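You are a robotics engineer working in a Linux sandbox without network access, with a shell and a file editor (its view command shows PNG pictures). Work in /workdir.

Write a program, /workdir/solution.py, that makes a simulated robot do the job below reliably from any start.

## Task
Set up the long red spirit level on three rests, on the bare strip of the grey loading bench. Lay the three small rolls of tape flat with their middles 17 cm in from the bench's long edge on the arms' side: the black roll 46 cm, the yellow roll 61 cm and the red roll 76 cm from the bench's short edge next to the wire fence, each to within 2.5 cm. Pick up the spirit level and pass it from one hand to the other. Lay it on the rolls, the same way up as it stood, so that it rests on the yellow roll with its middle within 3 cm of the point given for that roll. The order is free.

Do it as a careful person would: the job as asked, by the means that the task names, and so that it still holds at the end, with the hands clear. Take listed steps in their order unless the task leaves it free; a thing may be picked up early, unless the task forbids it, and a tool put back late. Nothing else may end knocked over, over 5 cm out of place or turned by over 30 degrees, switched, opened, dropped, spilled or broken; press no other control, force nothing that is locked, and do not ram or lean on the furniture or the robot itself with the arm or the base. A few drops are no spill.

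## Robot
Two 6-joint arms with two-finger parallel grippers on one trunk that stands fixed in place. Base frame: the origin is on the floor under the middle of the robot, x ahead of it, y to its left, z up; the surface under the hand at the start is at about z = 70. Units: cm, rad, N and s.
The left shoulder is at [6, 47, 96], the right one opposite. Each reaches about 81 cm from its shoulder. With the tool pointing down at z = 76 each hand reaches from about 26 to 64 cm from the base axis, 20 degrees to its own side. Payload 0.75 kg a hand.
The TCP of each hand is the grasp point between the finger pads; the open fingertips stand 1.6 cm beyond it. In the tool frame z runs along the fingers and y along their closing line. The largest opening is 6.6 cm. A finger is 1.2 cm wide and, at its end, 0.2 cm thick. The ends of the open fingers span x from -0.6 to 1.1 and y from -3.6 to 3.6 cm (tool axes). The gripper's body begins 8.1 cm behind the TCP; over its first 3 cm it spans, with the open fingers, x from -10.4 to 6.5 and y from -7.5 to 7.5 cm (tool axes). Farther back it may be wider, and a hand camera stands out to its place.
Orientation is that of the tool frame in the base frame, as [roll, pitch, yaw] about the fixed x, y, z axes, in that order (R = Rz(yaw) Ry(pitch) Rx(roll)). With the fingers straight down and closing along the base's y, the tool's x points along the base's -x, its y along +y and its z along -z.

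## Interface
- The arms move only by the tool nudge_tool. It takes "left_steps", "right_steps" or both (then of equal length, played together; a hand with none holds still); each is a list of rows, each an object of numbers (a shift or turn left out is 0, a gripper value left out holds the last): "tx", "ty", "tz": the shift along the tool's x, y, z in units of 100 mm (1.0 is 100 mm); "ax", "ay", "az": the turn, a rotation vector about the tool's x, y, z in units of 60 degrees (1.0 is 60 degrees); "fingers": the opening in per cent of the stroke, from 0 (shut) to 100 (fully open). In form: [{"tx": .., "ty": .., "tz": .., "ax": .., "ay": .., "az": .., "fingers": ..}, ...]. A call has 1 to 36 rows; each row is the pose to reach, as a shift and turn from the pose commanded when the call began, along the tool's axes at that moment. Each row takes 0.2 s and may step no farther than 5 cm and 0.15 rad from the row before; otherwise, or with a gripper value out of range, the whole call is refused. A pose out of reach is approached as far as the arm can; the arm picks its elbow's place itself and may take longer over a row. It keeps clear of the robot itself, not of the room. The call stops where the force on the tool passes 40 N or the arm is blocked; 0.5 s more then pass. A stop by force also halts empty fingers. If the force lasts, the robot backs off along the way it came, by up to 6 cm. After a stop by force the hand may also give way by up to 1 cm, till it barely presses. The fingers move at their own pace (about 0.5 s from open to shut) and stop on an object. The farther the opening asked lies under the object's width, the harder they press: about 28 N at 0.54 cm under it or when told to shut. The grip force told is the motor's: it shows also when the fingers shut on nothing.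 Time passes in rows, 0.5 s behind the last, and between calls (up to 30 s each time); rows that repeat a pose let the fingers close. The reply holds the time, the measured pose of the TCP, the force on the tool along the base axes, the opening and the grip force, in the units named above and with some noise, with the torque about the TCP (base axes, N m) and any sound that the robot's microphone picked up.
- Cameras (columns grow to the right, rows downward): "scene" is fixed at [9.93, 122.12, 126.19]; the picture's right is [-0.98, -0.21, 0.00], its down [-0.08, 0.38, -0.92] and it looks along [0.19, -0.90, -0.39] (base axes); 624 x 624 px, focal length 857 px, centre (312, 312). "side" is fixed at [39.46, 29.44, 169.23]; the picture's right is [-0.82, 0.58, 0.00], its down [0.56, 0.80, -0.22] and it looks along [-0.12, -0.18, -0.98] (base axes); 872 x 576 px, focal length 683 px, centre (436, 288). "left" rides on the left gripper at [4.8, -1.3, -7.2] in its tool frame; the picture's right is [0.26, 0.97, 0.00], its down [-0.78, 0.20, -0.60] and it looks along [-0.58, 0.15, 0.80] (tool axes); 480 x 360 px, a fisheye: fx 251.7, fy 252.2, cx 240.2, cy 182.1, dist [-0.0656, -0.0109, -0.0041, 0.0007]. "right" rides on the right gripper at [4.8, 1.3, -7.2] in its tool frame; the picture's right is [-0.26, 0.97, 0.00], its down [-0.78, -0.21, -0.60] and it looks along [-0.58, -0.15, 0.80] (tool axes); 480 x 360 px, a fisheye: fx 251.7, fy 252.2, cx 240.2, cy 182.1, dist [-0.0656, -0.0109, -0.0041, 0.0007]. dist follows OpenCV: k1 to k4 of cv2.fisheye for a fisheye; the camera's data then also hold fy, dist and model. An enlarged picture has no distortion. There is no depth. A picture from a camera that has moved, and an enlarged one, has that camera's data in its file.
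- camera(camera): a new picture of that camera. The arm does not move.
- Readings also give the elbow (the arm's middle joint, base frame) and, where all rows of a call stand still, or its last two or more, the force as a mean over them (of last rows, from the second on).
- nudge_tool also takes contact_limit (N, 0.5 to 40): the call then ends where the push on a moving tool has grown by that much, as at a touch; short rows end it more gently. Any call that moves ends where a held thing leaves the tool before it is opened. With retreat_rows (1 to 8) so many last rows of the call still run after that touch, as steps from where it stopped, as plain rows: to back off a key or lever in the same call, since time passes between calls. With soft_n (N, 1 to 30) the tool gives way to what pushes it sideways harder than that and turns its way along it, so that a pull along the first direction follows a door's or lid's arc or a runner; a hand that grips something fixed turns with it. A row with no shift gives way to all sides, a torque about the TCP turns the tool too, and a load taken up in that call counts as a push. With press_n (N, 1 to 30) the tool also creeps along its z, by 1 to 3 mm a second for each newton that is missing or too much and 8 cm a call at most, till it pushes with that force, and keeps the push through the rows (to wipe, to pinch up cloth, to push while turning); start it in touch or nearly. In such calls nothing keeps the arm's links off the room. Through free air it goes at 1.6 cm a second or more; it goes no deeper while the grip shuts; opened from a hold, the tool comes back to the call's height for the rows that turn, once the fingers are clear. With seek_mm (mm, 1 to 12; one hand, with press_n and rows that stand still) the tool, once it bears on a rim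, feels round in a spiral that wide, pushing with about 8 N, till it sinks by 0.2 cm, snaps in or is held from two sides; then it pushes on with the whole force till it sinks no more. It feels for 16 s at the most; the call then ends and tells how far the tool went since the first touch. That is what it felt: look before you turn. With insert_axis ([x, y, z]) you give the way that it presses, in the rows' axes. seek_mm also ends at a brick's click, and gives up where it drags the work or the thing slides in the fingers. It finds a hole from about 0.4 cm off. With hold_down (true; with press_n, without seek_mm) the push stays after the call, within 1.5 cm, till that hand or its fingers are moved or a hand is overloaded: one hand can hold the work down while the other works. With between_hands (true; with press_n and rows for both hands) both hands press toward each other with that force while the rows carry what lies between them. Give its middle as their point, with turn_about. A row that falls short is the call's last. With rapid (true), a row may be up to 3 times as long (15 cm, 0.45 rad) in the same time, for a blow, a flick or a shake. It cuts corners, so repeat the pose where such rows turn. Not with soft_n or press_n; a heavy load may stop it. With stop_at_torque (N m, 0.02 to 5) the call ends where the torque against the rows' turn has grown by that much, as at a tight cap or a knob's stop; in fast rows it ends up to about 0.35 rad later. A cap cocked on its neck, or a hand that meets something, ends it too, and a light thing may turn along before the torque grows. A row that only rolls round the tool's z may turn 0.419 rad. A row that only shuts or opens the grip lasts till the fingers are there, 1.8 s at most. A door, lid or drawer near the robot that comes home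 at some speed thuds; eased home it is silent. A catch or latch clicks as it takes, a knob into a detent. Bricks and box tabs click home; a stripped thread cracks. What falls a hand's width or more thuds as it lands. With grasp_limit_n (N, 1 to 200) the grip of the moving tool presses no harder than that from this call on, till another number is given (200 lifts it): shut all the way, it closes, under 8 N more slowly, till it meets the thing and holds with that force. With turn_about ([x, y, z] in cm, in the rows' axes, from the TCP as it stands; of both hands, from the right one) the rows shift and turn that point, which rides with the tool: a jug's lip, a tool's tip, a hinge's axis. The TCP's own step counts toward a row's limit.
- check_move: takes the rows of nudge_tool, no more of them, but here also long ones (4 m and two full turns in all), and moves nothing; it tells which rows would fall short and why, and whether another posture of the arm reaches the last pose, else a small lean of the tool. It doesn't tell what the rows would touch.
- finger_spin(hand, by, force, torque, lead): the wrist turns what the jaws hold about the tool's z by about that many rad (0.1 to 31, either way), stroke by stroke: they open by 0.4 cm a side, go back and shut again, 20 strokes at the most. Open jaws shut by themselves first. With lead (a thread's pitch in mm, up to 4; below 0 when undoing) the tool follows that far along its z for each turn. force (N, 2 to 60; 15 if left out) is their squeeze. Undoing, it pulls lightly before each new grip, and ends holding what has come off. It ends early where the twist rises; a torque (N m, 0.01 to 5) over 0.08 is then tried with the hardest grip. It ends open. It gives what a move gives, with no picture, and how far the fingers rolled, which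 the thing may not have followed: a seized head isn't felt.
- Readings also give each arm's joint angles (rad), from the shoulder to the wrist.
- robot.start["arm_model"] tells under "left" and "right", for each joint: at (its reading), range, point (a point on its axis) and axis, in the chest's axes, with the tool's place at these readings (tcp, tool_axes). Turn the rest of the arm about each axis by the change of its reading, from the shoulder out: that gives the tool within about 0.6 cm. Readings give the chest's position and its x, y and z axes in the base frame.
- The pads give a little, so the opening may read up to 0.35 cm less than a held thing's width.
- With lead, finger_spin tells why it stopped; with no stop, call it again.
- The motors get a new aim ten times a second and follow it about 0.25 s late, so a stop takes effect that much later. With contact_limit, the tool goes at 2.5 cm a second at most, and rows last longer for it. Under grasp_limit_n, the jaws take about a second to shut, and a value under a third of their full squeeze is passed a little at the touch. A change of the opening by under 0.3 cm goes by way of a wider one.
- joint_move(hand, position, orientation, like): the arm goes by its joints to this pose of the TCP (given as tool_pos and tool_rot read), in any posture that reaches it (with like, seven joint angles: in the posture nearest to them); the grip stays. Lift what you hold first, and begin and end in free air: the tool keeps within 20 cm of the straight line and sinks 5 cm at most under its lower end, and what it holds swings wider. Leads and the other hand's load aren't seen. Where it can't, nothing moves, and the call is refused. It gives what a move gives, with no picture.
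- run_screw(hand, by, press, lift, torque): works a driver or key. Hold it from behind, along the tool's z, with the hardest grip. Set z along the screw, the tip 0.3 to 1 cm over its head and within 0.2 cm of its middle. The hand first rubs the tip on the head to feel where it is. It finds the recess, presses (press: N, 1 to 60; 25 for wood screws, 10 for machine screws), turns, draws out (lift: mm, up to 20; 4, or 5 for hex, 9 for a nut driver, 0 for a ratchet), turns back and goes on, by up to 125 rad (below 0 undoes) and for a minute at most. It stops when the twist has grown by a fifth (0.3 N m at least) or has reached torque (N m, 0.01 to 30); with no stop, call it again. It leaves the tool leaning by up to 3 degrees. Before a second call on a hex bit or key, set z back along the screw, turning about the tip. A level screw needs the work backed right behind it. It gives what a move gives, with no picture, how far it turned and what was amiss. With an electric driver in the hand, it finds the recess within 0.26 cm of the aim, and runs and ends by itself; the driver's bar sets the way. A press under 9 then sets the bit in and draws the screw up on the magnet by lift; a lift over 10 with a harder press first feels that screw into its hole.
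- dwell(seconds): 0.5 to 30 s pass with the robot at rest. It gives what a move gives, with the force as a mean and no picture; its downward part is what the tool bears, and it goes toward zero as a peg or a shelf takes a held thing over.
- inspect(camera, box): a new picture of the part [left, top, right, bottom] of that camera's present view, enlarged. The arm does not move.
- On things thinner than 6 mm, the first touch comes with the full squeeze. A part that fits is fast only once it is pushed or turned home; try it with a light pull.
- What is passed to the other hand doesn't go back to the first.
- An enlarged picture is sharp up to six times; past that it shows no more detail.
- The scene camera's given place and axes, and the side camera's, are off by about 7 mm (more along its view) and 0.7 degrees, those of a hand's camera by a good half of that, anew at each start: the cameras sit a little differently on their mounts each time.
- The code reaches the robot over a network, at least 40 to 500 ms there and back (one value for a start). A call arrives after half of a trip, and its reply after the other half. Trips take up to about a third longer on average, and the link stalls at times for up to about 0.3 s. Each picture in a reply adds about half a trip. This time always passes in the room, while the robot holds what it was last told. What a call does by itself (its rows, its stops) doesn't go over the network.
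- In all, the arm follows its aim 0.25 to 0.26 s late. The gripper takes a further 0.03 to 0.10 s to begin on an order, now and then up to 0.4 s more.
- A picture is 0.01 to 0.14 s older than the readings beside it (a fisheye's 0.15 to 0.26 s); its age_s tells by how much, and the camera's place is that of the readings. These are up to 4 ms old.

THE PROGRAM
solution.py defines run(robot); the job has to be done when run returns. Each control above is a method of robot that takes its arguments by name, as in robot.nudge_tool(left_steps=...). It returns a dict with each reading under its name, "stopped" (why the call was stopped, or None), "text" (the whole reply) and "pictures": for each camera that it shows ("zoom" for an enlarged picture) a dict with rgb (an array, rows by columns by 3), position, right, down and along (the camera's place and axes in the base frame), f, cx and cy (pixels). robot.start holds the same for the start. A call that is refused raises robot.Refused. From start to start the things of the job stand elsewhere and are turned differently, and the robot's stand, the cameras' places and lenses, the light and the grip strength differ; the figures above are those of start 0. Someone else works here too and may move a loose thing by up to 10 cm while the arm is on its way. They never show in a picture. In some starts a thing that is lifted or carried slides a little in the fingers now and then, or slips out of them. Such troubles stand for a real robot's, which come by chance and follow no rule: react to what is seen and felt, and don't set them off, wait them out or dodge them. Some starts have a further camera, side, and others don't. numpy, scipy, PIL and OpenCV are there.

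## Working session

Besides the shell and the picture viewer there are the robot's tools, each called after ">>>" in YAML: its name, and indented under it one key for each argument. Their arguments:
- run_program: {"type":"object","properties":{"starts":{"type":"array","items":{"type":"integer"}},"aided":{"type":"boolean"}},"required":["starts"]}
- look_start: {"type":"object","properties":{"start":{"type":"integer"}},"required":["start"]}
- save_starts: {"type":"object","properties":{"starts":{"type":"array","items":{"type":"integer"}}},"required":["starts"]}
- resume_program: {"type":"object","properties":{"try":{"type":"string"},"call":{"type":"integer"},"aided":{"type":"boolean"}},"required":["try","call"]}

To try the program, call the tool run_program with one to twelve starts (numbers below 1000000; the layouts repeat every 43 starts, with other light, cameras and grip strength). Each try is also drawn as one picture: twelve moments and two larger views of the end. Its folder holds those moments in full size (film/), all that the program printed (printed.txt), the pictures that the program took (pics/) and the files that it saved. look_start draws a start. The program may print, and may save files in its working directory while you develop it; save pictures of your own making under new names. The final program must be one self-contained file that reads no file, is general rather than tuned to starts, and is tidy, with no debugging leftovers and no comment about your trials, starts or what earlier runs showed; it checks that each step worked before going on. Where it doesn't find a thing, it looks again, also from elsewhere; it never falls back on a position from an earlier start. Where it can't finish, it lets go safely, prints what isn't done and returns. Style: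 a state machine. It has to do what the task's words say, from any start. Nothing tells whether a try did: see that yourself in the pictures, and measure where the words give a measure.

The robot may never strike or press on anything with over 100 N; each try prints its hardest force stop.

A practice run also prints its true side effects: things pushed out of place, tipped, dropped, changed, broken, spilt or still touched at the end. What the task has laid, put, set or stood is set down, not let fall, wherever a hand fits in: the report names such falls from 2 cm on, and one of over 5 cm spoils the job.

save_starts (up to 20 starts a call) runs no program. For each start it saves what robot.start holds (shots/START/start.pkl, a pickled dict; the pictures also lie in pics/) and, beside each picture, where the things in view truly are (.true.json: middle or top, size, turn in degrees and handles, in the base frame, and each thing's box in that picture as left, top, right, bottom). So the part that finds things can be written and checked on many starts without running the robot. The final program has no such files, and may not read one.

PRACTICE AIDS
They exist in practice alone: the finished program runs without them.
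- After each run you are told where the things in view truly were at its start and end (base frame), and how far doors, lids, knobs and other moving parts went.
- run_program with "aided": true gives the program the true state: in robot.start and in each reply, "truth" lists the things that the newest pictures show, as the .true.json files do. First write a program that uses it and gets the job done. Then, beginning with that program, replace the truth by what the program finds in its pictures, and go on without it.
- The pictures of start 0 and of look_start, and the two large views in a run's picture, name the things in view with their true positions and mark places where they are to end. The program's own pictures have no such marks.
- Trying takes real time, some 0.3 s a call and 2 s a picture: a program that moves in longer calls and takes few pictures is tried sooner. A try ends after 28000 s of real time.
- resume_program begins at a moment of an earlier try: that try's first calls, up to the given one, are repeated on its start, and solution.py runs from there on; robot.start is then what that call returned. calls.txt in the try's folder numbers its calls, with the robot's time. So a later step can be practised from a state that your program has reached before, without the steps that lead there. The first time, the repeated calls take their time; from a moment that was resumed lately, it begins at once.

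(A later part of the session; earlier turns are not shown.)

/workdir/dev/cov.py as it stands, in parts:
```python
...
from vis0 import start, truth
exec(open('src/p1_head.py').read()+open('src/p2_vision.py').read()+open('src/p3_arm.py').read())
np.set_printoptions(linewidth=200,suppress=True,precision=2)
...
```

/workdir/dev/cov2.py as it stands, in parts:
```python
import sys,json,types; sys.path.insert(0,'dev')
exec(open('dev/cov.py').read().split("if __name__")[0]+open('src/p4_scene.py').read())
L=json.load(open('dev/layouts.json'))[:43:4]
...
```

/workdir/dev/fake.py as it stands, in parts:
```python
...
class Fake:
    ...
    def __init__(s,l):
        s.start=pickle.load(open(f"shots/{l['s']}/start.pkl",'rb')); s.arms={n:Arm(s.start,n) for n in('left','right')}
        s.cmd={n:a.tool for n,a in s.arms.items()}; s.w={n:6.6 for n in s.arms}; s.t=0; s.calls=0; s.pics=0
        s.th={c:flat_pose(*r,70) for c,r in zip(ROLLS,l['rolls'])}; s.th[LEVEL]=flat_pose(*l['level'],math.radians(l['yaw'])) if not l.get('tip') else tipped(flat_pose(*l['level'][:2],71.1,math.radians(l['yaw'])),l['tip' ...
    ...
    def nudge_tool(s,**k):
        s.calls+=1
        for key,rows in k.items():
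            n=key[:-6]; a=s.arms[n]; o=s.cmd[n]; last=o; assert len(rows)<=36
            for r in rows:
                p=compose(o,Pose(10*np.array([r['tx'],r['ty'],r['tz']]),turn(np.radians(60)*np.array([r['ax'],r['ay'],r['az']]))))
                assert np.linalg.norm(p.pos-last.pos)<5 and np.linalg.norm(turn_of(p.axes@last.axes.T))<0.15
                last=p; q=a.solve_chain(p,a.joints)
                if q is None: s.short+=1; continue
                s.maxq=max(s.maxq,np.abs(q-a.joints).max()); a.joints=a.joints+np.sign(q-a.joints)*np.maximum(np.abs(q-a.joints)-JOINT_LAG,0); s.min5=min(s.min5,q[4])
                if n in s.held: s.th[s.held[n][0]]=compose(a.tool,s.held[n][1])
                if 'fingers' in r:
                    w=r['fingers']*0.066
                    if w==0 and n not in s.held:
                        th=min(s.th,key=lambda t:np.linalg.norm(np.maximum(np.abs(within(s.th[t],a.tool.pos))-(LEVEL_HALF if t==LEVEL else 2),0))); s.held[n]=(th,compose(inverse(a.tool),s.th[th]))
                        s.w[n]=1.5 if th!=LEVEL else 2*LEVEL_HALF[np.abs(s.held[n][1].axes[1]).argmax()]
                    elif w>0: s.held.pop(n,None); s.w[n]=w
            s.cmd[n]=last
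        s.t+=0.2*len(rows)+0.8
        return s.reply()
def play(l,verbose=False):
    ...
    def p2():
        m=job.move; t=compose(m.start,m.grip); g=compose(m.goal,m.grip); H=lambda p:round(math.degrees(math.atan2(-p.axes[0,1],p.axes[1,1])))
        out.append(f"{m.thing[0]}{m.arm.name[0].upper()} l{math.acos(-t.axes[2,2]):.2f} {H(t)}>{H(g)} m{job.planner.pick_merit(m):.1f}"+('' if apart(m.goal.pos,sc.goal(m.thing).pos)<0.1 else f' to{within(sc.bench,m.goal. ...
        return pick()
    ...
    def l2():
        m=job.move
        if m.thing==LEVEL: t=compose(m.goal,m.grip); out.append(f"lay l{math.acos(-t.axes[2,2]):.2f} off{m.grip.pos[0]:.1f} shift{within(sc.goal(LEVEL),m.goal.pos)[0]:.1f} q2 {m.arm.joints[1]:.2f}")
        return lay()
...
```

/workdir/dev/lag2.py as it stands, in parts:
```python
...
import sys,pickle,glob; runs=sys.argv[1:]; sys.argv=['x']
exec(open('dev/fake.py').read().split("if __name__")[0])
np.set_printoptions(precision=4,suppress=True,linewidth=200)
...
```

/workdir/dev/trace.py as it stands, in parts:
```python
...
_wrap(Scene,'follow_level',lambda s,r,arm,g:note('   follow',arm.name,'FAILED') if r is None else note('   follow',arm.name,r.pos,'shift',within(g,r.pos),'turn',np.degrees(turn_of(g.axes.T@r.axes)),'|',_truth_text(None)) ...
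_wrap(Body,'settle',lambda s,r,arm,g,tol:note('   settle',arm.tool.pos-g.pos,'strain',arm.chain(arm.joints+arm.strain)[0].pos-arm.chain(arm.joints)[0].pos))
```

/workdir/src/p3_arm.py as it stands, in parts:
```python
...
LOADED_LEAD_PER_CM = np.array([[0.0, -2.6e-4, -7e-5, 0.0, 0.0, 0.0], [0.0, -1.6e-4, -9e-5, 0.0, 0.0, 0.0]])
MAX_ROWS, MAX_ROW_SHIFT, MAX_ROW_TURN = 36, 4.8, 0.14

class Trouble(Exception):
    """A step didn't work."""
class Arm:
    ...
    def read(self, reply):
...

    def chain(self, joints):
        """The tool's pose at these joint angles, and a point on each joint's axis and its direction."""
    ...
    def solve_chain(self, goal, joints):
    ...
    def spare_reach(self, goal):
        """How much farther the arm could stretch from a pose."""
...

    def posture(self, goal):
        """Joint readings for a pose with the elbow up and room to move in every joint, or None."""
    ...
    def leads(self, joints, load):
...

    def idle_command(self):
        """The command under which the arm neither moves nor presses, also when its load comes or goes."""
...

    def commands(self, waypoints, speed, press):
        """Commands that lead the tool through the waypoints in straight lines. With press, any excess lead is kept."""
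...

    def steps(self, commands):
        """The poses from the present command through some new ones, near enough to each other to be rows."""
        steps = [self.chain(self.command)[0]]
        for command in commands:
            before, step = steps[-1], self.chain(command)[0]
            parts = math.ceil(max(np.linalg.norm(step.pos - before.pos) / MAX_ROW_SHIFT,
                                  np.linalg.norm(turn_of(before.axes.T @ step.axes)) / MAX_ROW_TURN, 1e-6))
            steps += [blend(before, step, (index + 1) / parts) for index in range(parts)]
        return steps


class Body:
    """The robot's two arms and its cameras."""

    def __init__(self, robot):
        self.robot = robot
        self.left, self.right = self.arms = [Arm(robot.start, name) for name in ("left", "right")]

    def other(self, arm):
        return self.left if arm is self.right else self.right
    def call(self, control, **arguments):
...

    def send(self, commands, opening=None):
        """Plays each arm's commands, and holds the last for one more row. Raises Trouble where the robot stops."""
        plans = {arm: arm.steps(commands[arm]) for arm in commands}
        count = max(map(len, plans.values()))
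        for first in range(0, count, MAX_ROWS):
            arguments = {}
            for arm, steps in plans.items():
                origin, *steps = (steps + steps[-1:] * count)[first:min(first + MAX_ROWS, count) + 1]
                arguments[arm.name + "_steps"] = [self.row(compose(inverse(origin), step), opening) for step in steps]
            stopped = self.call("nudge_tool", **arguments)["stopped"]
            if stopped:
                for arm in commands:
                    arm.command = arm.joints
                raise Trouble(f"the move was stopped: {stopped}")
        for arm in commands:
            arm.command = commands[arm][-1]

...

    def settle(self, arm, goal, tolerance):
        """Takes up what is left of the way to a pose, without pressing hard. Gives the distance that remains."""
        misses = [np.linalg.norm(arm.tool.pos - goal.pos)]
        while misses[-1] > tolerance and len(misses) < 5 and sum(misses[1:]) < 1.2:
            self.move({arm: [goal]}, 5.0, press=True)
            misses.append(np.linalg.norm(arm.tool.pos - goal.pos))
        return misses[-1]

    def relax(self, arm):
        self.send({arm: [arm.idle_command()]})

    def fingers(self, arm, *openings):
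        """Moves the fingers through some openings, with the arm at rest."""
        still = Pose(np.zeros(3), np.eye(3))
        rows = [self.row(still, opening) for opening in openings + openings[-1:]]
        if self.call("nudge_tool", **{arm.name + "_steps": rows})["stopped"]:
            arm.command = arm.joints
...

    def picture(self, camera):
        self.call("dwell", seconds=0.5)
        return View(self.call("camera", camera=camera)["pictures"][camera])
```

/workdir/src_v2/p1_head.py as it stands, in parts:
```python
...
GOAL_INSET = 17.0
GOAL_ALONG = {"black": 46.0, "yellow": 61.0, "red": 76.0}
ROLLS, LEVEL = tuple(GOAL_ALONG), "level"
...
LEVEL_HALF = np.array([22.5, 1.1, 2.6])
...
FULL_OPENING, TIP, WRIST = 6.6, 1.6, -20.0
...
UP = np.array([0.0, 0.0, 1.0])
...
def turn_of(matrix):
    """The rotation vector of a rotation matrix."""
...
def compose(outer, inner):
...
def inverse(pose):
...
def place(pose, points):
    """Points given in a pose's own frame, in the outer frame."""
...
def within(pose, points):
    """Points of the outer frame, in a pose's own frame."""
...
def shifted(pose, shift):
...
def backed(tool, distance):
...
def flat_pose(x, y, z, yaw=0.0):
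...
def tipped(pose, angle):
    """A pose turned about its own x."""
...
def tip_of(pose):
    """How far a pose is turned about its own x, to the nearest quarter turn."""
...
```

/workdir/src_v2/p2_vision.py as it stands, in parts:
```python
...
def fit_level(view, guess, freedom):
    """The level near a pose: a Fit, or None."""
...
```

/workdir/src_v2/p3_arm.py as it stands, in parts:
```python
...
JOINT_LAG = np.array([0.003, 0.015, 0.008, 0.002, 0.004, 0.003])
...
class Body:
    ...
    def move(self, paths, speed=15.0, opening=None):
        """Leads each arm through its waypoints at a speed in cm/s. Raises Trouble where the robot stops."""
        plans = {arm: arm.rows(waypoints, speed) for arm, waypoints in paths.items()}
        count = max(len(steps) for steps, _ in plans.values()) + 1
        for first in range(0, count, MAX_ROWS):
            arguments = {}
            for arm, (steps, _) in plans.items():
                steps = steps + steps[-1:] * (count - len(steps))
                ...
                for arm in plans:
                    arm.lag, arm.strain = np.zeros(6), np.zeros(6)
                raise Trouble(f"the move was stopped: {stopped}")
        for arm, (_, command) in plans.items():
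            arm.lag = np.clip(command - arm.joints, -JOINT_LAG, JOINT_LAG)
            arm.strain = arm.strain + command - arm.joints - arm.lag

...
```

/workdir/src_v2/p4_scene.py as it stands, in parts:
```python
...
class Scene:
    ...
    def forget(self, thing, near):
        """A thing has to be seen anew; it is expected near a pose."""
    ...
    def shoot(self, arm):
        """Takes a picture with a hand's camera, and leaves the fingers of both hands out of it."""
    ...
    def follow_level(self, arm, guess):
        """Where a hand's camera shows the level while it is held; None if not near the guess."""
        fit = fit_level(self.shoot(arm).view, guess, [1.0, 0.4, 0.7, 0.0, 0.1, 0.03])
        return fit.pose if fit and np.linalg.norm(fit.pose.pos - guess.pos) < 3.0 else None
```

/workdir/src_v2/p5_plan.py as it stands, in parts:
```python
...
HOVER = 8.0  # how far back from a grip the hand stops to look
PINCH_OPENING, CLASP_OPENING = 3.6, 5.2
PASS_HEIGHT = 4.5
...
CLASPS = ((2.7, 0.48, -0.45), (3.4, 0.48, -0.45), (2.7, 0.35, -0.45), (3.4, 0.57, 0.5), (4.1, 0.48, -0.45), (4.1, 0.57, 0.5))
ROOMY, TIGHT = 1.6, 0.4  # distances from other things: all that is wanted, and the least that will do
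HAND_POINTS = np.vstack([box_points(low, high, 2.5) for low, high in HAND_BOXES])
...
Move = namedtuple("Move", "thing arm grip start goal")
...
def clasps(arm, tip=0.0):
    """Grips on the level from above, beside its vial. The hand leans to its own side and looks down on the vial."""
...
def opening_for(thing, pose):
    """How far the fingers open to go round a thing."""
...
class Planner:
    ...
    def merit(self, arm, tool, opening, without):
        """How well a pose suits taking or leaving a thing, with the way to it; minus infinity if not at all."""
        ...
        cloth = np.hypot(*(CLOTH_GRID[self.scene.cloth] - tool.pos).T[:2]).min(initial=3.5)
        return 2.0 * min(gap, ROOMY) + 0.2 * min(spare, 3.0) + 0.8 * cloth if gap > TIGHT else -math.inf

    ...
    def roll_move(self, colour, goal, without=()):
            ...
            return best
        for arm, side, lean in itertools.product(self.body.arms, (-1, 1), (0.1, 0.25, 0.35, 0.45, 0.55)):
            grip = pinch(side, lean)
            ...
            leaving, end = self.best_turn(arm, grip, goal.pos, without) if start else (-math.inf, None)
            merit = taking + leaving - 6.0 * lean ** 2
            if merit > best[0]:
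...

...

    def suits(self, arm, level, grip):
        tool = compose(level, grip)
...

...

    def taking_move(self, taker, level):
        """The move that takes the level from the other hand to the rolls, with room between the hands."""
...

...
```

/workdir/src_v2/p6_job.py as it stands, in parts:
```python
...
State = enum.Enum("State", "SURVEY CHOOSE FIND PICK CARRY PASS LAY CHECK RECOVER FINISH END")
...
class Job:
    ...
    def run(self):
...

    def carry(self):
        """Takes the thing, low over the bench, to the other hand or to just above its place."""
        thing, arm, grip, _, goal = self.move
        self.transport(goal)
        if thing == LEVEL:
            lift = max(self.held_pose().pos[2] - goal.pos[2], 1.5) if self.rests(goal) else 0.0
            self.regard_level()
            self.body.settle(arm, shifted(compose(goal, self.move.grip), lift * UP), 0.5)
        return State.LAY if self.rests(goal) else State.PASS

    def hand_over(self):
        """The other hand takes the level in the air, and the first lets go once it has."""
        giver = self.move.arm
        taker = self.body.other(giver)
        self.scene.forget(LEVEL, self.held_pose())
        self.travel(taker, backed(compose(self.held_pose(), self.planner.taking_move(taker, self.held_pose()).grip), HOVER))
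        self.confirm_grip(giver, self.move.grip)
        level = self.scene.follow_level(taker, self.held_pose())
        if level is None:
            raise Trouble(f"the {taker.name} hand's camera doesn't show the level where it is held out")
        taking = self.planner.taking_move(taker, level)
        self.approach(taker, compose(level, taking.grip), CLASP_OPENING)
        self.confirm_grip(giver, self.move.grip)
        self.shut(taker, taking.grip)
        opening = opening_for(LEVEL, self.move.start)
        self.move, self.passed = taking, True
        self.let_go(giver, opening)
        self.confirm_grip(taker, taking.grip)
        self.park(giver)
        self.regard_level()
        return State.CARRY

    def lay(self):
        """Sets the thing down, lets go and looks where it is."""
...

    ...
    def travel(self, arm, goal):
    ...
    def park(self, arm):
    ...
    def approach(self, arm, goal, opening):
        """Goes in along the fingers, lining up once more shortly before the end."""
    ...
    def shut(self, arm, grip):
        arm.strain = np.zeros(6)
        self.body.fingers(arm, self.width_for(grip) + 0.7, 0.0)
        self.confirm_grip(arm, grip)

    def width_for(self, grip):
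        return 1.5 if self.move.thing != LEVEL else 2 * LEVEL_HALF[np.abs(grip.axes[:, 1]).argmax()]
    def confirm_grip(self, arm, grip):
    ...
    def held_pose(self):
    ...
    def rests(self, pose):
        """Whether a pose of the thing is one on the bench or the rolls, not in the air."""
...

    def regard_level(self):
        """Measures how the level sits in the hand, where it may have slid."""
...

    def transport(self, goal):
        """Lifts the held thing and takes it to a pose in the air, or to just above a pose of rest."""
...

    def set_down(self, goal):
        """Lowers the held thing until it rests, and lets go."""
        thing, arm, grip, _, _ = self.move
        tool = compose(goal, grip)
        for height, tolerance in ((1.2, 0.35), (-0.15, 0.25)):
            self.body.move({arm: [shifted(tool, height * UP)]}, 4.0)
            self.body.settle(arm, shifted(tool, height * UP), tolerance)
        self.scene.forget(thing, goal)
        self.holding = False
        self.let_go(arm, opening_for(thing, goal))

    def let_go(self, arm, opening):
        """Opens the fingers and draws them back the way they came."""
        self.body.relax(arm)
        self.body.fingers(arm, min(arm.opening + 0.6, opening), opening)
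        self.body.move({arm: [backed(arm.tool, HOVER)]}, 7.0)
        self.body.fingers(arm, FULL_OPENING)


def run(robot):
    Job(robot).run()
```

```bash
cd /workdir && python3 - <<'EOF'
p='src/p3_arm.py'; s=open(p).read()
a=s.index('    def steps(self, commands):'); b=s.index('class Body:')
s=s[:a]+'''    def thickened(self, commands):
        """Some commands, with more put in wherever a step is too long for one row."""
        result = []
        for before, after in zip([self.command] + commands, commands):
            step = compose(inverse(self.chain(before)[0]), self.chain(after)[0])
            parts = max(np.linalg.norm(step.pos) / MAX_ROW_SHIFT, np.linalg.norm(turn_of(step.axes)) / MAX_ROW_TURN, 1.0)
            result += list(np.linspace(before, after, math.ceil(parts) + 1)[1:])
        return result

    def row(self, command, opening):
        step = compose(inverse(self.chain(self.command)[0]), self.chain(command)[0])
        values = np.r_[step.pos / 10.0, turn_of(step.axes) / math.radians(60.0)]
        row = dict(zip(("tx", "ty", "tz", "ax", "ay", "az"), values.tolist()))
        if opening is not None:
            row["fingers"] = float(np.clip(100.0 * opening / FULL_OPENING, 0.0, 100.0))
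        return row


'''+s[b:]
a=s.index('    def send(self'); b=s.index('    def settle(self')
s=s[:a]+'''    def nudge(self, commands, openings):
        """Plays one command and opening per row. Raises Trouble where the robot stops."""
        rows = {arm.name + "_steps": list(map(arm.row, commands[arm], openings)) for arm in commands}
        stopped = self.call("nudge_tool", **rows)["stopped"]
        for arm in commands:
            arm.command = arm.joints if stopped else commands[arm][-1]
        if stopped:
            raise Trouble(f"the move was stopped: {stopped}")

    def move(self, paths, speed, opening=None, press=False):
        """Leads each arm through its waypoints at a speed in cm/s."""
        plans = {arm: arm.thickened(arm.commands(waypoints, speed, press)) for arm, waypoints in paths.items()}
        count = max(map(len, plans.values())) + 1
        plans = {arm: plan + plan[-1:] * (count - len(plan)) for arm, plan in plans.items()}
        for first in range(0, count, MAX_ROWS):
            self.nudge({arm: plan[first:first + MAX_ROWS] for arm, plan in plans.items()}, [opening] * MAX_ROWS)

'''+s[b:]
a=s.index('    def relax(self'); b=s.index('    def picture(self')
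s=s[:a]+'''    def relax(self, arm):
        self.nudge({arm: arm.thickened([arm.idle_command()])}, [None] * MAX_ROWS)

    def fingers(self, arm, *openings):
        """Moves the fingers through some openings, with the arm at rest."""
        self.nudge({arm: [arm.command] * (len(openings) + 1)}, openings + openings[-1:])

'''+s[b:]
s=s.replace("MAX_ROWS, MAX_ROW_SHIFT, MAX_ROW_TURN = 36, 4.8, 0.14","MAX_ROWS, MAX_ROW_SHIFT, MAX_ROW_TURN = 36, 4.7, 0.135")
open(p,'w').write(s)

p='src/p4_scene.py'; s=open(p).read()
s=s.replace('''        """Where a hand's camera shows the level while it is held; None if not near the guess."""
        fit = fit_level(self.shoot(arm).view, guess, [1.0, 0.4, 0.7, 0.0, 0.1, 0.03])
''','''        """Where a hand's camera shows the level that the other one holds; None if not near the guess."""
        fit = fit_level(self.shoot(arm).view, guess, [1.0, 0.5, 0.3, 0.03, 0.03, 0.03])
''')
s=s.rstrip('\n')+'\n'
open(p,'w').write(s)

p='src/p5_plan.py'; s=open(p).read()
s=s.replace('''ROOMY, TIGHT =''','''# Reach to spare where the level is lifted, best first. Near full stretch the joints' friction reads as a great force.
SPARES = (4.0, 2.5, 0.0)
PINCH_LEANS = (-0.2, 0.0, 0.1, 0.25, 0.35, 0.45, 0.55)
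ROOMY, TIGHT =''')
s=s.replace("(-1, 1), (0.1, 0.25, 0.35, 0.45, 0.55)):","(-1, 1), PINCH_LEANS):")
s=s.replace("0.2 * min(spare, 3.0)","0.3 * min(spare, 4.0)")
s=s.replace("merit = taking + leaving - 6.0 * lean ** 2","merit = taking + leaving - 6.0 * (lean - 0.05) ** 2")
a=s.index('    def suits(self'); b=s.index('    def taking_move')
s=s[:a]+'''    def suits(self, arm, level, grip, spare):
        tool = compose(level, grip)
        return (arm.spare_reach(tool) >= spare and self.merit(arm, tool, CLASP_OPENING, (LEVEL,)) > -math.inf
                and all(arm.posture(backed(tool, distance)) is not None for distance in (0.0, HOVER)))

    def level_move(self, arms, goals, spares=SPARES):
        """The first move that takes the level to one of some poses in one of some hands, or None."""
        start = self.scene.level
        for spare, arm in itertools.product(spares, arms):
            for grip in clasps(arm, tip_of(start)):
                goal = self.suits(arm, start, grip, spare) and next((goal for goal in goals if self.suits(arm, goal, grip, spare)), None)
                if goal:
                    return Move(LEVEL, arm, grip, start, goal)
        return None

    def laying_moves(self, arm, start, spares=SPARES):
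        """A hand's moves of the level onto the rolls, a little to its own side if it wouldn't reach otherwise."""
        goals = [compose(self.scene.goal(LEVEL), flat_pose(arm.side * shift, 0.0, 0.0)) for shift in (0.0, 0.6, 1.2)]
        for spare, grip, goal in itertools.product(spares, clasps(arm), goals):
            if self.suits(arm, goal, grip, spare - 2.0) and self.suits(arm, start, grip, spare):
                yield Move(LEVEL, arm, grip, start, goal)

    def passing_move(self, givers):
        """A move that holds the level out for the other hand, if possible just over the rolls; or None.

        A level on its side is held out half upright, so that the other hand can take it by its top.
        """
        alongs = np.linspace(GOAL_ALONG["yellow"], within(self.scene.bench, np.zeros(3))[1], 2)
        for spare, inset, along, giver in itertools.product(SPARES, (GOAL_INSET, 9.0, 6.0, 3.0), alongs, givers):
            meeting = tipped(compose(self.scene.bench, flat_pose(inset, along, PASS_HEIGHT + LEVEL_HALF[2], math.pi / 2)),
                             tip_of(self.scene.level) / 2)
            move = self.level_move([giver], [meeting], [spare])
            if move and any(self.laying_moves(self.body.other(giver), meeting, [spare])):
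                return move
        return None

'''+s[b:]
open(p,'w').write(s)

p='src/p6_job.py'; s=open(p).read()
a=s.index('    def carry(self):'); b=s.index('    def lay(self):')
s=s[:a]+'''    def carry(self):
        """Takes the thing, low over the bench, to the other hand or to just above its place."""
        _, arm, grip, _, goal = self.move
        self.transport(goal)
        if self.rests(goal):
            return State.LAY
        self.body.settle(arm, compose(goal, grip), 0.5)
        return State.PASS

    def hand_over(self):
        """The other hand takes the level in the air, and the first lets go once it has."""
        giver = self.move.arm
        taker = self.body.other(giver)
        self.scene.forget(LEVEL, self.held_pose())
        self.travel(taker, backed(compose(self.held_pose(), self.planner.taking_move(taker, self.held_pose()).grip), HOVER))
        self.confirm_grip(giver, self.move.grip)
        level = self.scene.follow_level(taker, self.held_pose())
        if level is None:
            raise Trouble(f"the {taker.name} hand's camera doesn't show the level where it is held out")
        taking = self.planner.taking_move(taker, level)
        self.approach(taker, compose(level, taking.grip), CLASP_OPENING)
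        self.confirm_grip(giver, self.move.grip)
        self.shut(taker, taking.grip)
        self.body.relax(taker)
        opening = opening_for(LEVEL, self.move.start)
        self.move, self.passed = taking, True
        self.let_go(giver, opening)
        self.confirm_grip(taker, taking.grip)
        self.park(giver)
        return State.CARRY

'''+s[b:]
s=s.replace('''        arm.strain = np.zeros(6)
        self.body.fingers(arm, self.width_for(grip) + 0.7, 0.0)
        self.confirm_grip(arm, grip)
''','''        self.body.fingers(arm, self.width_for(grip) + 0.7, 0.0)
        self.confirm_grip(arm, grip)
        arm.loaded = self.move.thing == LEVEL
''')
a=s.index('    def regard_level(self):'); b=s.index('    def transport(self')
s=s[:a]+s[b:]
a=s.index('    def set_down(self'); b=s.index('def run(robot)')
s=s[:a]+'''    def set_down(self, goal):
        """Lowers the held thing until something stops it, and lets go."""
        thing, arm, grip, _, _ = self.move
        tool = compose(goal, grip)
        self.body.move({arm: [shifted(tool, 1.2 * UP)]}, 4.0)
        self.body.settle(arm, shifted(tool, 1.2 * UP), 0.35)
        for depth in np.arange(0.8 if thing == LEVEL else 0.5, 2.2, 0.6):
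            self.body.move({arm: [shifted(tool, -depth * UP)]}, 4.0)
            if arm.tool.pos[2] > tool.pos[2] - depth + 0.35:
                break
        self.scene.forget(thing, goal)
        self.holding = False
        self.let_go(arm, opening_for(thing, goal))

    def let_go(self, arm, opening):
        """Opens the fingers and draws them back the way they came."""
        self.body.relax(arm)
        arm.loaded = False
        self.body.fingers(arm, min(arm.opening + 0.6, opening), opening)
        self.body.move({arm: [backed(arm.tool, HOVER)]}, 7.0)
        self.body.fingers(arm, FULL_OPENING)


'''+s[b:]
open(p,'w').write(s)

p='dev/fake.py'; s=open(p).read()
s=s.replace("a.joints=a.joints+np.sign(q-a.joints)*np.maximum(np.abs(q-a.joints)-JOINT_LAG,0)","a.joints=q-np.clip(q-a.joints,*a.leads(a.joints,n in s.held and s.held[n][0]==LEVEL and s.th[LEVEL].pos[2]>72.7))")
s=s.replace("s.cmd={n:a.tool for n,a in s.arms.items()}","s.cmd={n:a.chain(a.command)[0] for n,a in s.arms.items()}")
s=s.replace("                if n in s.held: s.th[s.held[n][0]]=compose(a.tool,s.held[n][1])\n","""                if n in s.held:
                    th=s.held[n][0]; o2=compose(a.tool,s.held[n][1]); floor=70 if th!=LEVEL else (71.1 if tip_of(o2) else 72.6)+1.9*any(abs(within(o2,s.th[c].pos)[1])<2.5 and abs(within(o2,s.th[c].pos)[0])<22 for c in ROLLS)*(s.th[th].pos[2]>73.5)
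                    if o2.pos[2]<floor-0.02:
                        q2=a.solve_chain(shifted(a.tool,(floor-o2.pos[2])*UP),a.joints); a.joints=a.joints if q2 is None else q2
                    s.th[th]=compose(a.tool,s.held[n][1])
""")
s=s.replace("""off{m.grip.pos[0]:.1f} q6 {m.arm.posture(t)[5]:.2f} q5 {m.arm.posture(t)[4]:.2f}' if m.thing==LEVEL else ''))""","""off{m.grip.pos[0]:.1f}' if m.thing==LEVEL else '')+f' sp{m.arm.spare_reach(t):.0f}/{m.arm.spare_reach(g):.0f}')""")
s=s.replace("q2 {m.arm.joints[1]:.2f}\")","sp{m.arm.spare_reach(compose(m.start,m.grip)):.1f}/{m.arm.spare_reach(t):.1f}\")")
open(p,'w').write(s)
p='dev/trace.py'; s=open(p).read()
s=s.replace("'strain',arm.chain(arm.joints+arm.strain)[0].pos-arm.chain(arm.joints)[0].pos))","'lead',arm.chain(arm.command)[0].pos-arm.chain(arm.joints)[0].pos,'F',_rec[0].last[arm.name+'_wrist_force'],'spare%.1f'%arm.spare_reach(g)))")
open(p,'w').write(s)
EOF
(python3 dev/fake.py $(seq 0 21) > my/f1.txt 2>&1 & python3 dev/fake.py $(seq 22 42) > my/f2.txt 2>&1; wait); cat my/f1.txt my/f2.txt | sed 's/ m[0-9.]* / /g' | cut -c1-250
```

```text
0 bR l0.10 35>42 sp9/6 | rL l0.00 -10>-22 sp29/9 | yL l0.25 -23>-46 sp3/5 | lR l0.57 -90>-90 off-4.5 sp14/4 | lay l0.48 off3.7 shift0.0 sp9.1/9.1 | OK t182 c71 p22 cpu4.0 q5 0.37 dq 0.17 short 0
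1 bR l0.00 47>42 sp12/11 | rL l0.00 -21>-42 sp25/11 | yL l0.25 -55>-53 sp7/5 | lR l0.35 -90>-90 off-3.5 sp21/8 | lay l0.48 off4.4 shift0.0 sp10.3/10.2 | OK t180 c71 p22 cpu4.7 q5 0.34 dq 0.18 short 0
2 bR l0.10 16>35 sp8/5 | rL l0.10 -32>-35 sp12/5 | yR l0.45 46>34 sp7/2 | lR l0.48 -90>-90 to[ 9.  61.   7.1] off-3.7 sp16/8 | lay l0.48 off3.7 shift0.0 sp8.3/2.1 | OK t183 c71 p22 cpu4.2 q5 0.46 dq 0.21 short 0
3 bR l0.10 29>42 sp22/6 | rL l0.10 -28>-33 sp19/12 | yL l0.25 -52>-46 sp7/5 | lL l0.48 90>90 off3.7 sp30/9 | lay l0.57 off-4.5 shift0.0 sp4.4/4.3 | OK t180 c70 p22 cpu4.4 q5 0.41 dq 0.22 short 0
4 bR l0.10 39>42 sp7/6 | yL l0.25 -52>-46 sp5/5 | rL l0.10 -6>-33 sp15/12 | lR l0.57 -90>-90 off-4.5 sp19/4 | lay l0.48 off3.7 shift0.0 sp9.1/9.0 | OK t182 c71 p22 cpu3.3 q5 0.44 dq 0.18 short 0
5 bR l0.10 29>35 sp13/5 | rL l0.10 -23>-35 sp16/5 | yR l0.45 71>34 sp8/2 | lR l0.48 -90>-90 to[ 9.  61.   7.1] off-3.7 sp20/8 | lay l0.48 off3.7 shift0.0 sp8.4/2.1 | OK t185 c71 p22 cpu3.1 q5 0.46 dq 0.21 short 0
6 rL l0.10 -13>-30 sp15/8 | bR l0.25 35>39 sp13/5 | yL l0.35 -41>-31 sp6/4 | lR l0.48 -90>-90 to[ 9.  61.   7.1] off-3.7 sp19/5 | lay l0.48 off3.7 shift0.0 sp11.5/4.9 | OK t187 c72 p22 cpu3.8 q5 0.45 dq 0.18 short 0
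7 rL l0.10 -20>-35 sp23/5 | yR l0.45 37>57 sp9/2 | bR l0.10 61>35 sp4/5 | lL l0.48 90>90 to[ 9.  61.   7.1] off3.7 sp14/8 | lay l0.48 off-3.7 shift0.0 sp8.3/2.1 | OK t183 c71 p22 cpu3.6 q5 0.40 dq 0.21 short 0
8 bR l0.25 32>42 sp13/16 | yR l0.25 48>53 sp7/5 | rL l0.35 -28>-30 sp16/17 | lR l0.48 -90>-90 off-3.7 sp21/10 | lay l0.48 off3.7 shift0.0 sp9.8/9.7 | OK t180 c71 p22 cpu6.0 q5 0.30 dq 0.17 short 0
9 rL l0.10 -37>-42 sp12/6 | yR l0.25 28>46 sp14/5 | bR l0.00 25>56 sp29/9 | lL l0.57 90>90 off4.5 sp15/4 | lay l0.48 off-3.7 shift0.0 sp9.1/9.0 | OK t184 c71 p22 cpu2.3 q5 0.37 dq 0.17 short 0
10 rL l0.10 -35>-35 sp16/5 | yR l0.45 38>34 sp11/2 | bR l0.10 35>35 sp16/5 | lL l0.48 90>90 to[ 9.  61.   7.1] off3.7 sp16/8 | lay l0.48 off-3.7 shift0.0 sp8.3/2.1 | OK t183 c71 p22 cpu3.2 q5 0.35 dq 0.21 short 0
11 bR l0.10 27>38 sp13/9 | rL l0.10 -31>-38 sp25/9 | yL l0.35 -45>-37 sp5/4 | lR l0.48 -90>-90 off-3.7 sp20/6 | lay l0.48 off3.7 shift0.0 sp6.1/6.0 | OK t180 c71 p22 cpu3.5 q5 0.36 dq 0.17 short 0
12 rL l0.25 -26>-39 sp9/5 | yR l0.35 48>31 sp13/4 | bR l0.00 12>30 sp18/6 | lL l0.48 90>90 to[ 9.  61.   7.1] off3.7 sp6/5 | lay l0.48 off-3.7 shift0.0 sp11.5/4.9 | OK t183 c71 p22 cpu3.0 q5 0.42 dq 0.20 short 0
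13 bR l0.10 23>42 sp12/6 | rL l0.10 -31>-33 sp18/12 | yR l0.55 45>63 sp6/3 | lR l0.57 -90>-90 off-4.5 sp11/4 | lay l0.48 off3.7 shift0.0 sp9.1/9.0 | OK t184 c71 p22 cpu3.9 q5 0.37 dq 0.22 short 0
14 rL l0.10 -47>-42 sp7/6 | bR l0.00 22>56 sp29/9 | yR l0.25 50>46 sp12/5 | lL l0.57 90>90 off4.5 sp12/4 | lay l0.48 off-3.7 shift0.0 sp9.1/9.0 | OK t182 c71 p22 cpu4.3 q5 0.37 dq 0.17 short 0
15 bR l0.00 41>38 sp20/7 | rL l0.10 -30>-38 sp16/9 | yR l0.35 61>37 sp11/4 | lL l0.48 90>90 off3.7 sp22/6 | lay l0.48 off-3.7 shift0.0 sp6.1/6.0 | OK t186 c72 p22 cpu3.7 q5 0.39 dq 0.17 short 0
16 rL l0.10 -46>-42 sp15/13 | yR l0.25 43>53 sp14/5 | bR l0.00 20>42 sp25/11 | lL l0.48 90>90 off3.7 sp21/10 | lay l0.48 off-3.7 shift0.0 sp9.8/9.7 | OK t182 c71 p22 cpu2.9 q5 0.32 dq 0.17 short 0
17 bR l0.10 24>38 sp22/9 | rL l0.10 -31>-38 sp14/9 | yR l0.35 69>60 sp12/4 | lR l0.48 -90>-90 off-3.7 sp22/6 | lay l0.48 off3.7 shift0.0 sp6.1/6.0 | OK t183 c71 p22 cpu2.8 q5 0.38 dq 0.17 short 0
18 bR l0.00 36>38 sp10/7 | rL l0.10 -20>-38 sp22/9 | yL l0.35 -47>-37 sp8/4 | lL l0.48 90>90 off3.7 sp20/6 | lay l0.48 off-3.7 shift0.0 sp6.1/6.0 | OK t177 c70 p22 cpu2.7 q5 0.39 dq 0.17 short 0
19 rL l0.10 -31>-42 sp12/13 | bR l0.10 38>42 sp18/13 | yR l0.25 43>53 sp6/5 | lR l0.48 -90>-90 off-3.7 sp19/10 | lay l0.48 off3.7 shift0.0 sp9.8/9.7 | OK t179 c70 p22 cpu2.7 q5 0.34 dq 0.17 short 0
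20 bR l0.10 27>38 sp11/9 | rL l0.25 -27>-38 sp9/12 | yR l0.35 64>37 sp7/4 | lR l0.48 -90>-90 off-3.7 sp19/6 | lay l0.48 off3.7 shift0.0 sp6.1/6.0 | OK t182 c71 p22 cpu3.3 q5 0.42 dq 0.17 short 0
21 rL l0.10 -11>-30 sp10/8 | yR l0.45 67>37 to[14. 58.  0.] sp11/3 | bR l0.25 32>39 sp13/5 | yL l0.35 -35>-31 sp4/4 | lR l0.48 -90>-90 to[ 9.  61.   7.1] off-3.7 sp11/5 | lay l0.48 off3.7 shift0.0 sp11.5/4.9 | OK t212 c84 p24 cpu3.8 q5 0.45 dq 0.18 s
22 bR l0.10 33>42 sp6/6 | rL l0.10 -32>-33 sp26/12 | yL l0.25 -52>-46 sp9/5 | lR l0.57 -90>-90 off-4.5 sp21/4 | lay l0.48 off3.7 shift0.0 sp9.1/9.0 | OK t181 c71 p22 cpu4.5 q5 0.34 dq 0.18 short 0
23 rL l0.10 -30>-33 sp8/12 | yR l0.55 66>40 sp16/3 | bR l0.10 30>42 sp18/6 | lR l0.57 -90>-90 off-4.5 sp10/4 | lay l0.48 off3.7 shift0.0 sp9.1/9.1 | OK t180 c70 p22 cpu3.2 q5 0.28 dq 0.27 short 0
24 bR l0.00 39>46 sp28/7 | rL l0.00 -18>-37 sp29/14 | yL l0.25 -77>-49 sp4/9 | lL l0.48 90>90 off3.7 sp28/13 | lay l0.48 off-3.7 shift0.0 sp6.3/6.2 | OK t182 c70 p22 cpu4.7 q5 0.32 dq 0.19 short 0
25 rL l0.25 -32>-30 sp7/11 | yR l0.45 41>37 to[14. 58.  0.] sp4/3 | bR l0.25 36>39 sp9/5 | yL l0.35 -35>-31 sp4/4 | lL l0.48 90>90 to[17.  56.   7.1] off4.4 sp22/3 | lay l0.57 off-5.2 shift-1.2 sp3.9/1.6 | OK t208 c83 p24 cpu4.5 q5 0.49 dq 0.29 short
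26 bR l0.10 29>35 sp11/5 | rL l0.10 -40>-35 sp8/5 | yR l0.45 41>57 sp5/2 | lL l0.48 90>90 to[ 9.  61.   7.1] off3.7 sp15/8 | lay l0.48 off-3.7 shift0.0 sp8.4/2.1 | OK t187 c72 p22 cpu3.8 q5 0.50 dq 0.21 short 0
27 bR l0.00 48>46 sp16/7 | rL l0.10 -32>-37 sp27/16 | yL l0.10 -46>-49 sp4/6 | lR l0.48 -90>-90 off-3.7 sp11/6 | lay l0.48 off3.7 shift0.0 sp13.1/13.0 | OK t182 c71 p22 cpu5.0 q5 0.33 dq 0.20 short 0
28 bR l0.00 14>30 sp19/6 | rL l0.25 -34>-39 sp10/5 | yR l0.35 74>54 sp20/4 | lift3.6 | lL l0.48 90>90 to[ 9.  61.   7.1] off3.7 sp11/5 | lay l0.48 off-3.7 shift0.0 sp11.5/4.9 | OK t189 c72 p22 cpu3.6 q5 0.43 dq 0.20 short 0
29 rL l0.10 -27>-37 sp15/16 | yR l0.35 44>67 sp13/3 | bR l0.25 21>46 sp18/12 | lL l0.48 90>90 off3.7 sp28/13 | lay l0.48 off-3.7 shift0.0 sp6.3/6.2 | OK t184 c71 p22 cpu2.3 q5 0.33 dq 0.19 short 0
30 bR l0.10 18>30 sp10/8 | rL l0.25 -18>-39 sp14/5 | yR l0.35 36>54 sp8/4 | lL l0.48 90>90 to[ 9.  61.   7.1] off3.7 sp13/5 | lay l0.48 off-3.7 shift0.0 sp11.5/4.9 | OK t187 c72 p22 cpu2.5 q5 0.50 dq 0.18 short 0
31 bR l0.10 15>30 sp20/8 | rL l0.25 -23>-39 sp9/5 | yR l0.35 37>54 sp8/4 | lL l0.48 90>90 to[ 9.  61.   7.1] off3.7 sp6/5 | lay l0.48 off-3.7 shift0.0 sp11.5/4.9 | OK t187 c72 p22 cpu3.6 q5 0.48 dq 0.19 short 0
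32 bR l0.00 35>38 sp21/7 | rL l0.10 -28>-38 sp9/9 | yR l0.35 36>60 sp6/4 | lL l0.48 90>90 off3.7 sp22/6 | lay l0.48 off-3.7 shift0.0 sp6.1/6.0 | OK t187 c72 p22 cpu2.7 q5 0.39 dq 0.17 short 0
33 rL l0.00 -26>-53 sp27/10 | yR l0.25 48>53 sp15/5 | bR l0.00 26>42 sp24/11 | lL l0.35 90>90 off3.5 sp23/8 | lay l0.48 off-4.4 shift0.0 sp10.3/10.2 | OK t183 c71 p22 cpu2.5 q5 0.31 dq 0.18 short 0
34 bR l0.10 33>42 sp22/13 | rL l0.10 -26>-42 sp24/13 | yR l0.25 53>53 sp17/5 | lR l0.57 -90>-90 off-4.5 sp28/11 | lay l0.48 off3.7 shift0.0 sp9.8/9.7 | OK t184 c71 p22 cpu3.1 q5 0.35 dq 0.20 short 0
35 bR l0.10 36>38 sp19/9 | rL l0.10 -34>-38 sp10/9 | yR l0.25 23>72 sp13/2 | lR l0.48 -90>-90 off-3.7 sp22/6 | lay l0.48 off3.7 shift0.0 sp6.1/6.0 | OK t186 c71 p22 cpu2.8 q5 0.36 dq 0.17 short 0
36 rL l0.10 -43>-38 sp18/9 | yR l0.35 42>60 sp10/4 | bR l0.00 33>38 sp13/7 | lR l0.48 -90>-90 off-3.7 sp24/6 | lay l0.48 off3.7 shift0.0 sp6.1/6.0 | OK t179 c70 p22 cpu2.3 q5 0.38 dq 0.17 short 0
37 rL l0.10 -25>-35 sp18/5 | yR l0.45 72>34 sp9/2 | bR l0.10 27>35 sp5/5 | lR l0.48 -90>-90 to[ 9.  61.   7.1] off-3.7 sp13/8 | lay l0.48 off3.7 shift0.0 sp8.4/2.1 | OK t181 c70 p22 cpu2.8 q5 0.54 dq 0.21 short 0
38 bR l0.10 36>42 sp14/13 | rL l0.10 -26>-42 sp19/13 | yL l0.25 -54>-53 sp14/5 | lL l0.48 90>90 off3.7 sp24/10 | lay l0.48 off-3.7 shift0.0 sp9.8/9.7 | OK t177 c70 p22 cpu4.4 q5 0.30 dq 0.17 short 0
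39 yR l0.10 40>49 sp15/6 | bR l0.00 25>37 sp26/14 | rL l0.10 -31>-46 sp18/9 | lL l0.48 90>90 off3.7 sp16/6 | lay l0.48 off-3.7 shift0.0 sp13.1/13.0 | OK t180 c70 p22 cpu3.5 q5 0.39 dq 0.18 short 0
40 yR l0.10 44>49 sp21/6 | rL l0.00 -35>-46 sp21/7 | bR l0.25 35>37 sp19/19 | lR l0.48 -90>-90 off-3.7 sp34/13 | lay l0.48 off3.7 shift0.0 sp6.2/6.2 | OK t186 c71 p22 cpu4.8 q5 0.35 dq 0.19 short 0
41 rL l0.10 -34>-42 sp14/6 | yR l0.25 34>46 sp13/5 | bR l0.10 7>33 sp25/12 | lR l0.48 -90>-90 off-3.7 sp19/9 | lay l0.57 off4.5 shift0.0 sp4.4/4.3 | OK t182 c70 p22 cpu4.8 q5 0.38 dq 0.22 short 0
42 bR l0.10 23>38 sp13/9 | rL l0.10 -26>-38 sp13/9 | yR l0.35 43>60 sp6/4 | lL l0.48 90>90 off3.7 sp18/6 | lay l0.48 off-3.7 shift0.0 sp6.1/6.0 | OK t186 c72 p22 cpu3.8 q5 0.39 dq 0.17 short 0
```

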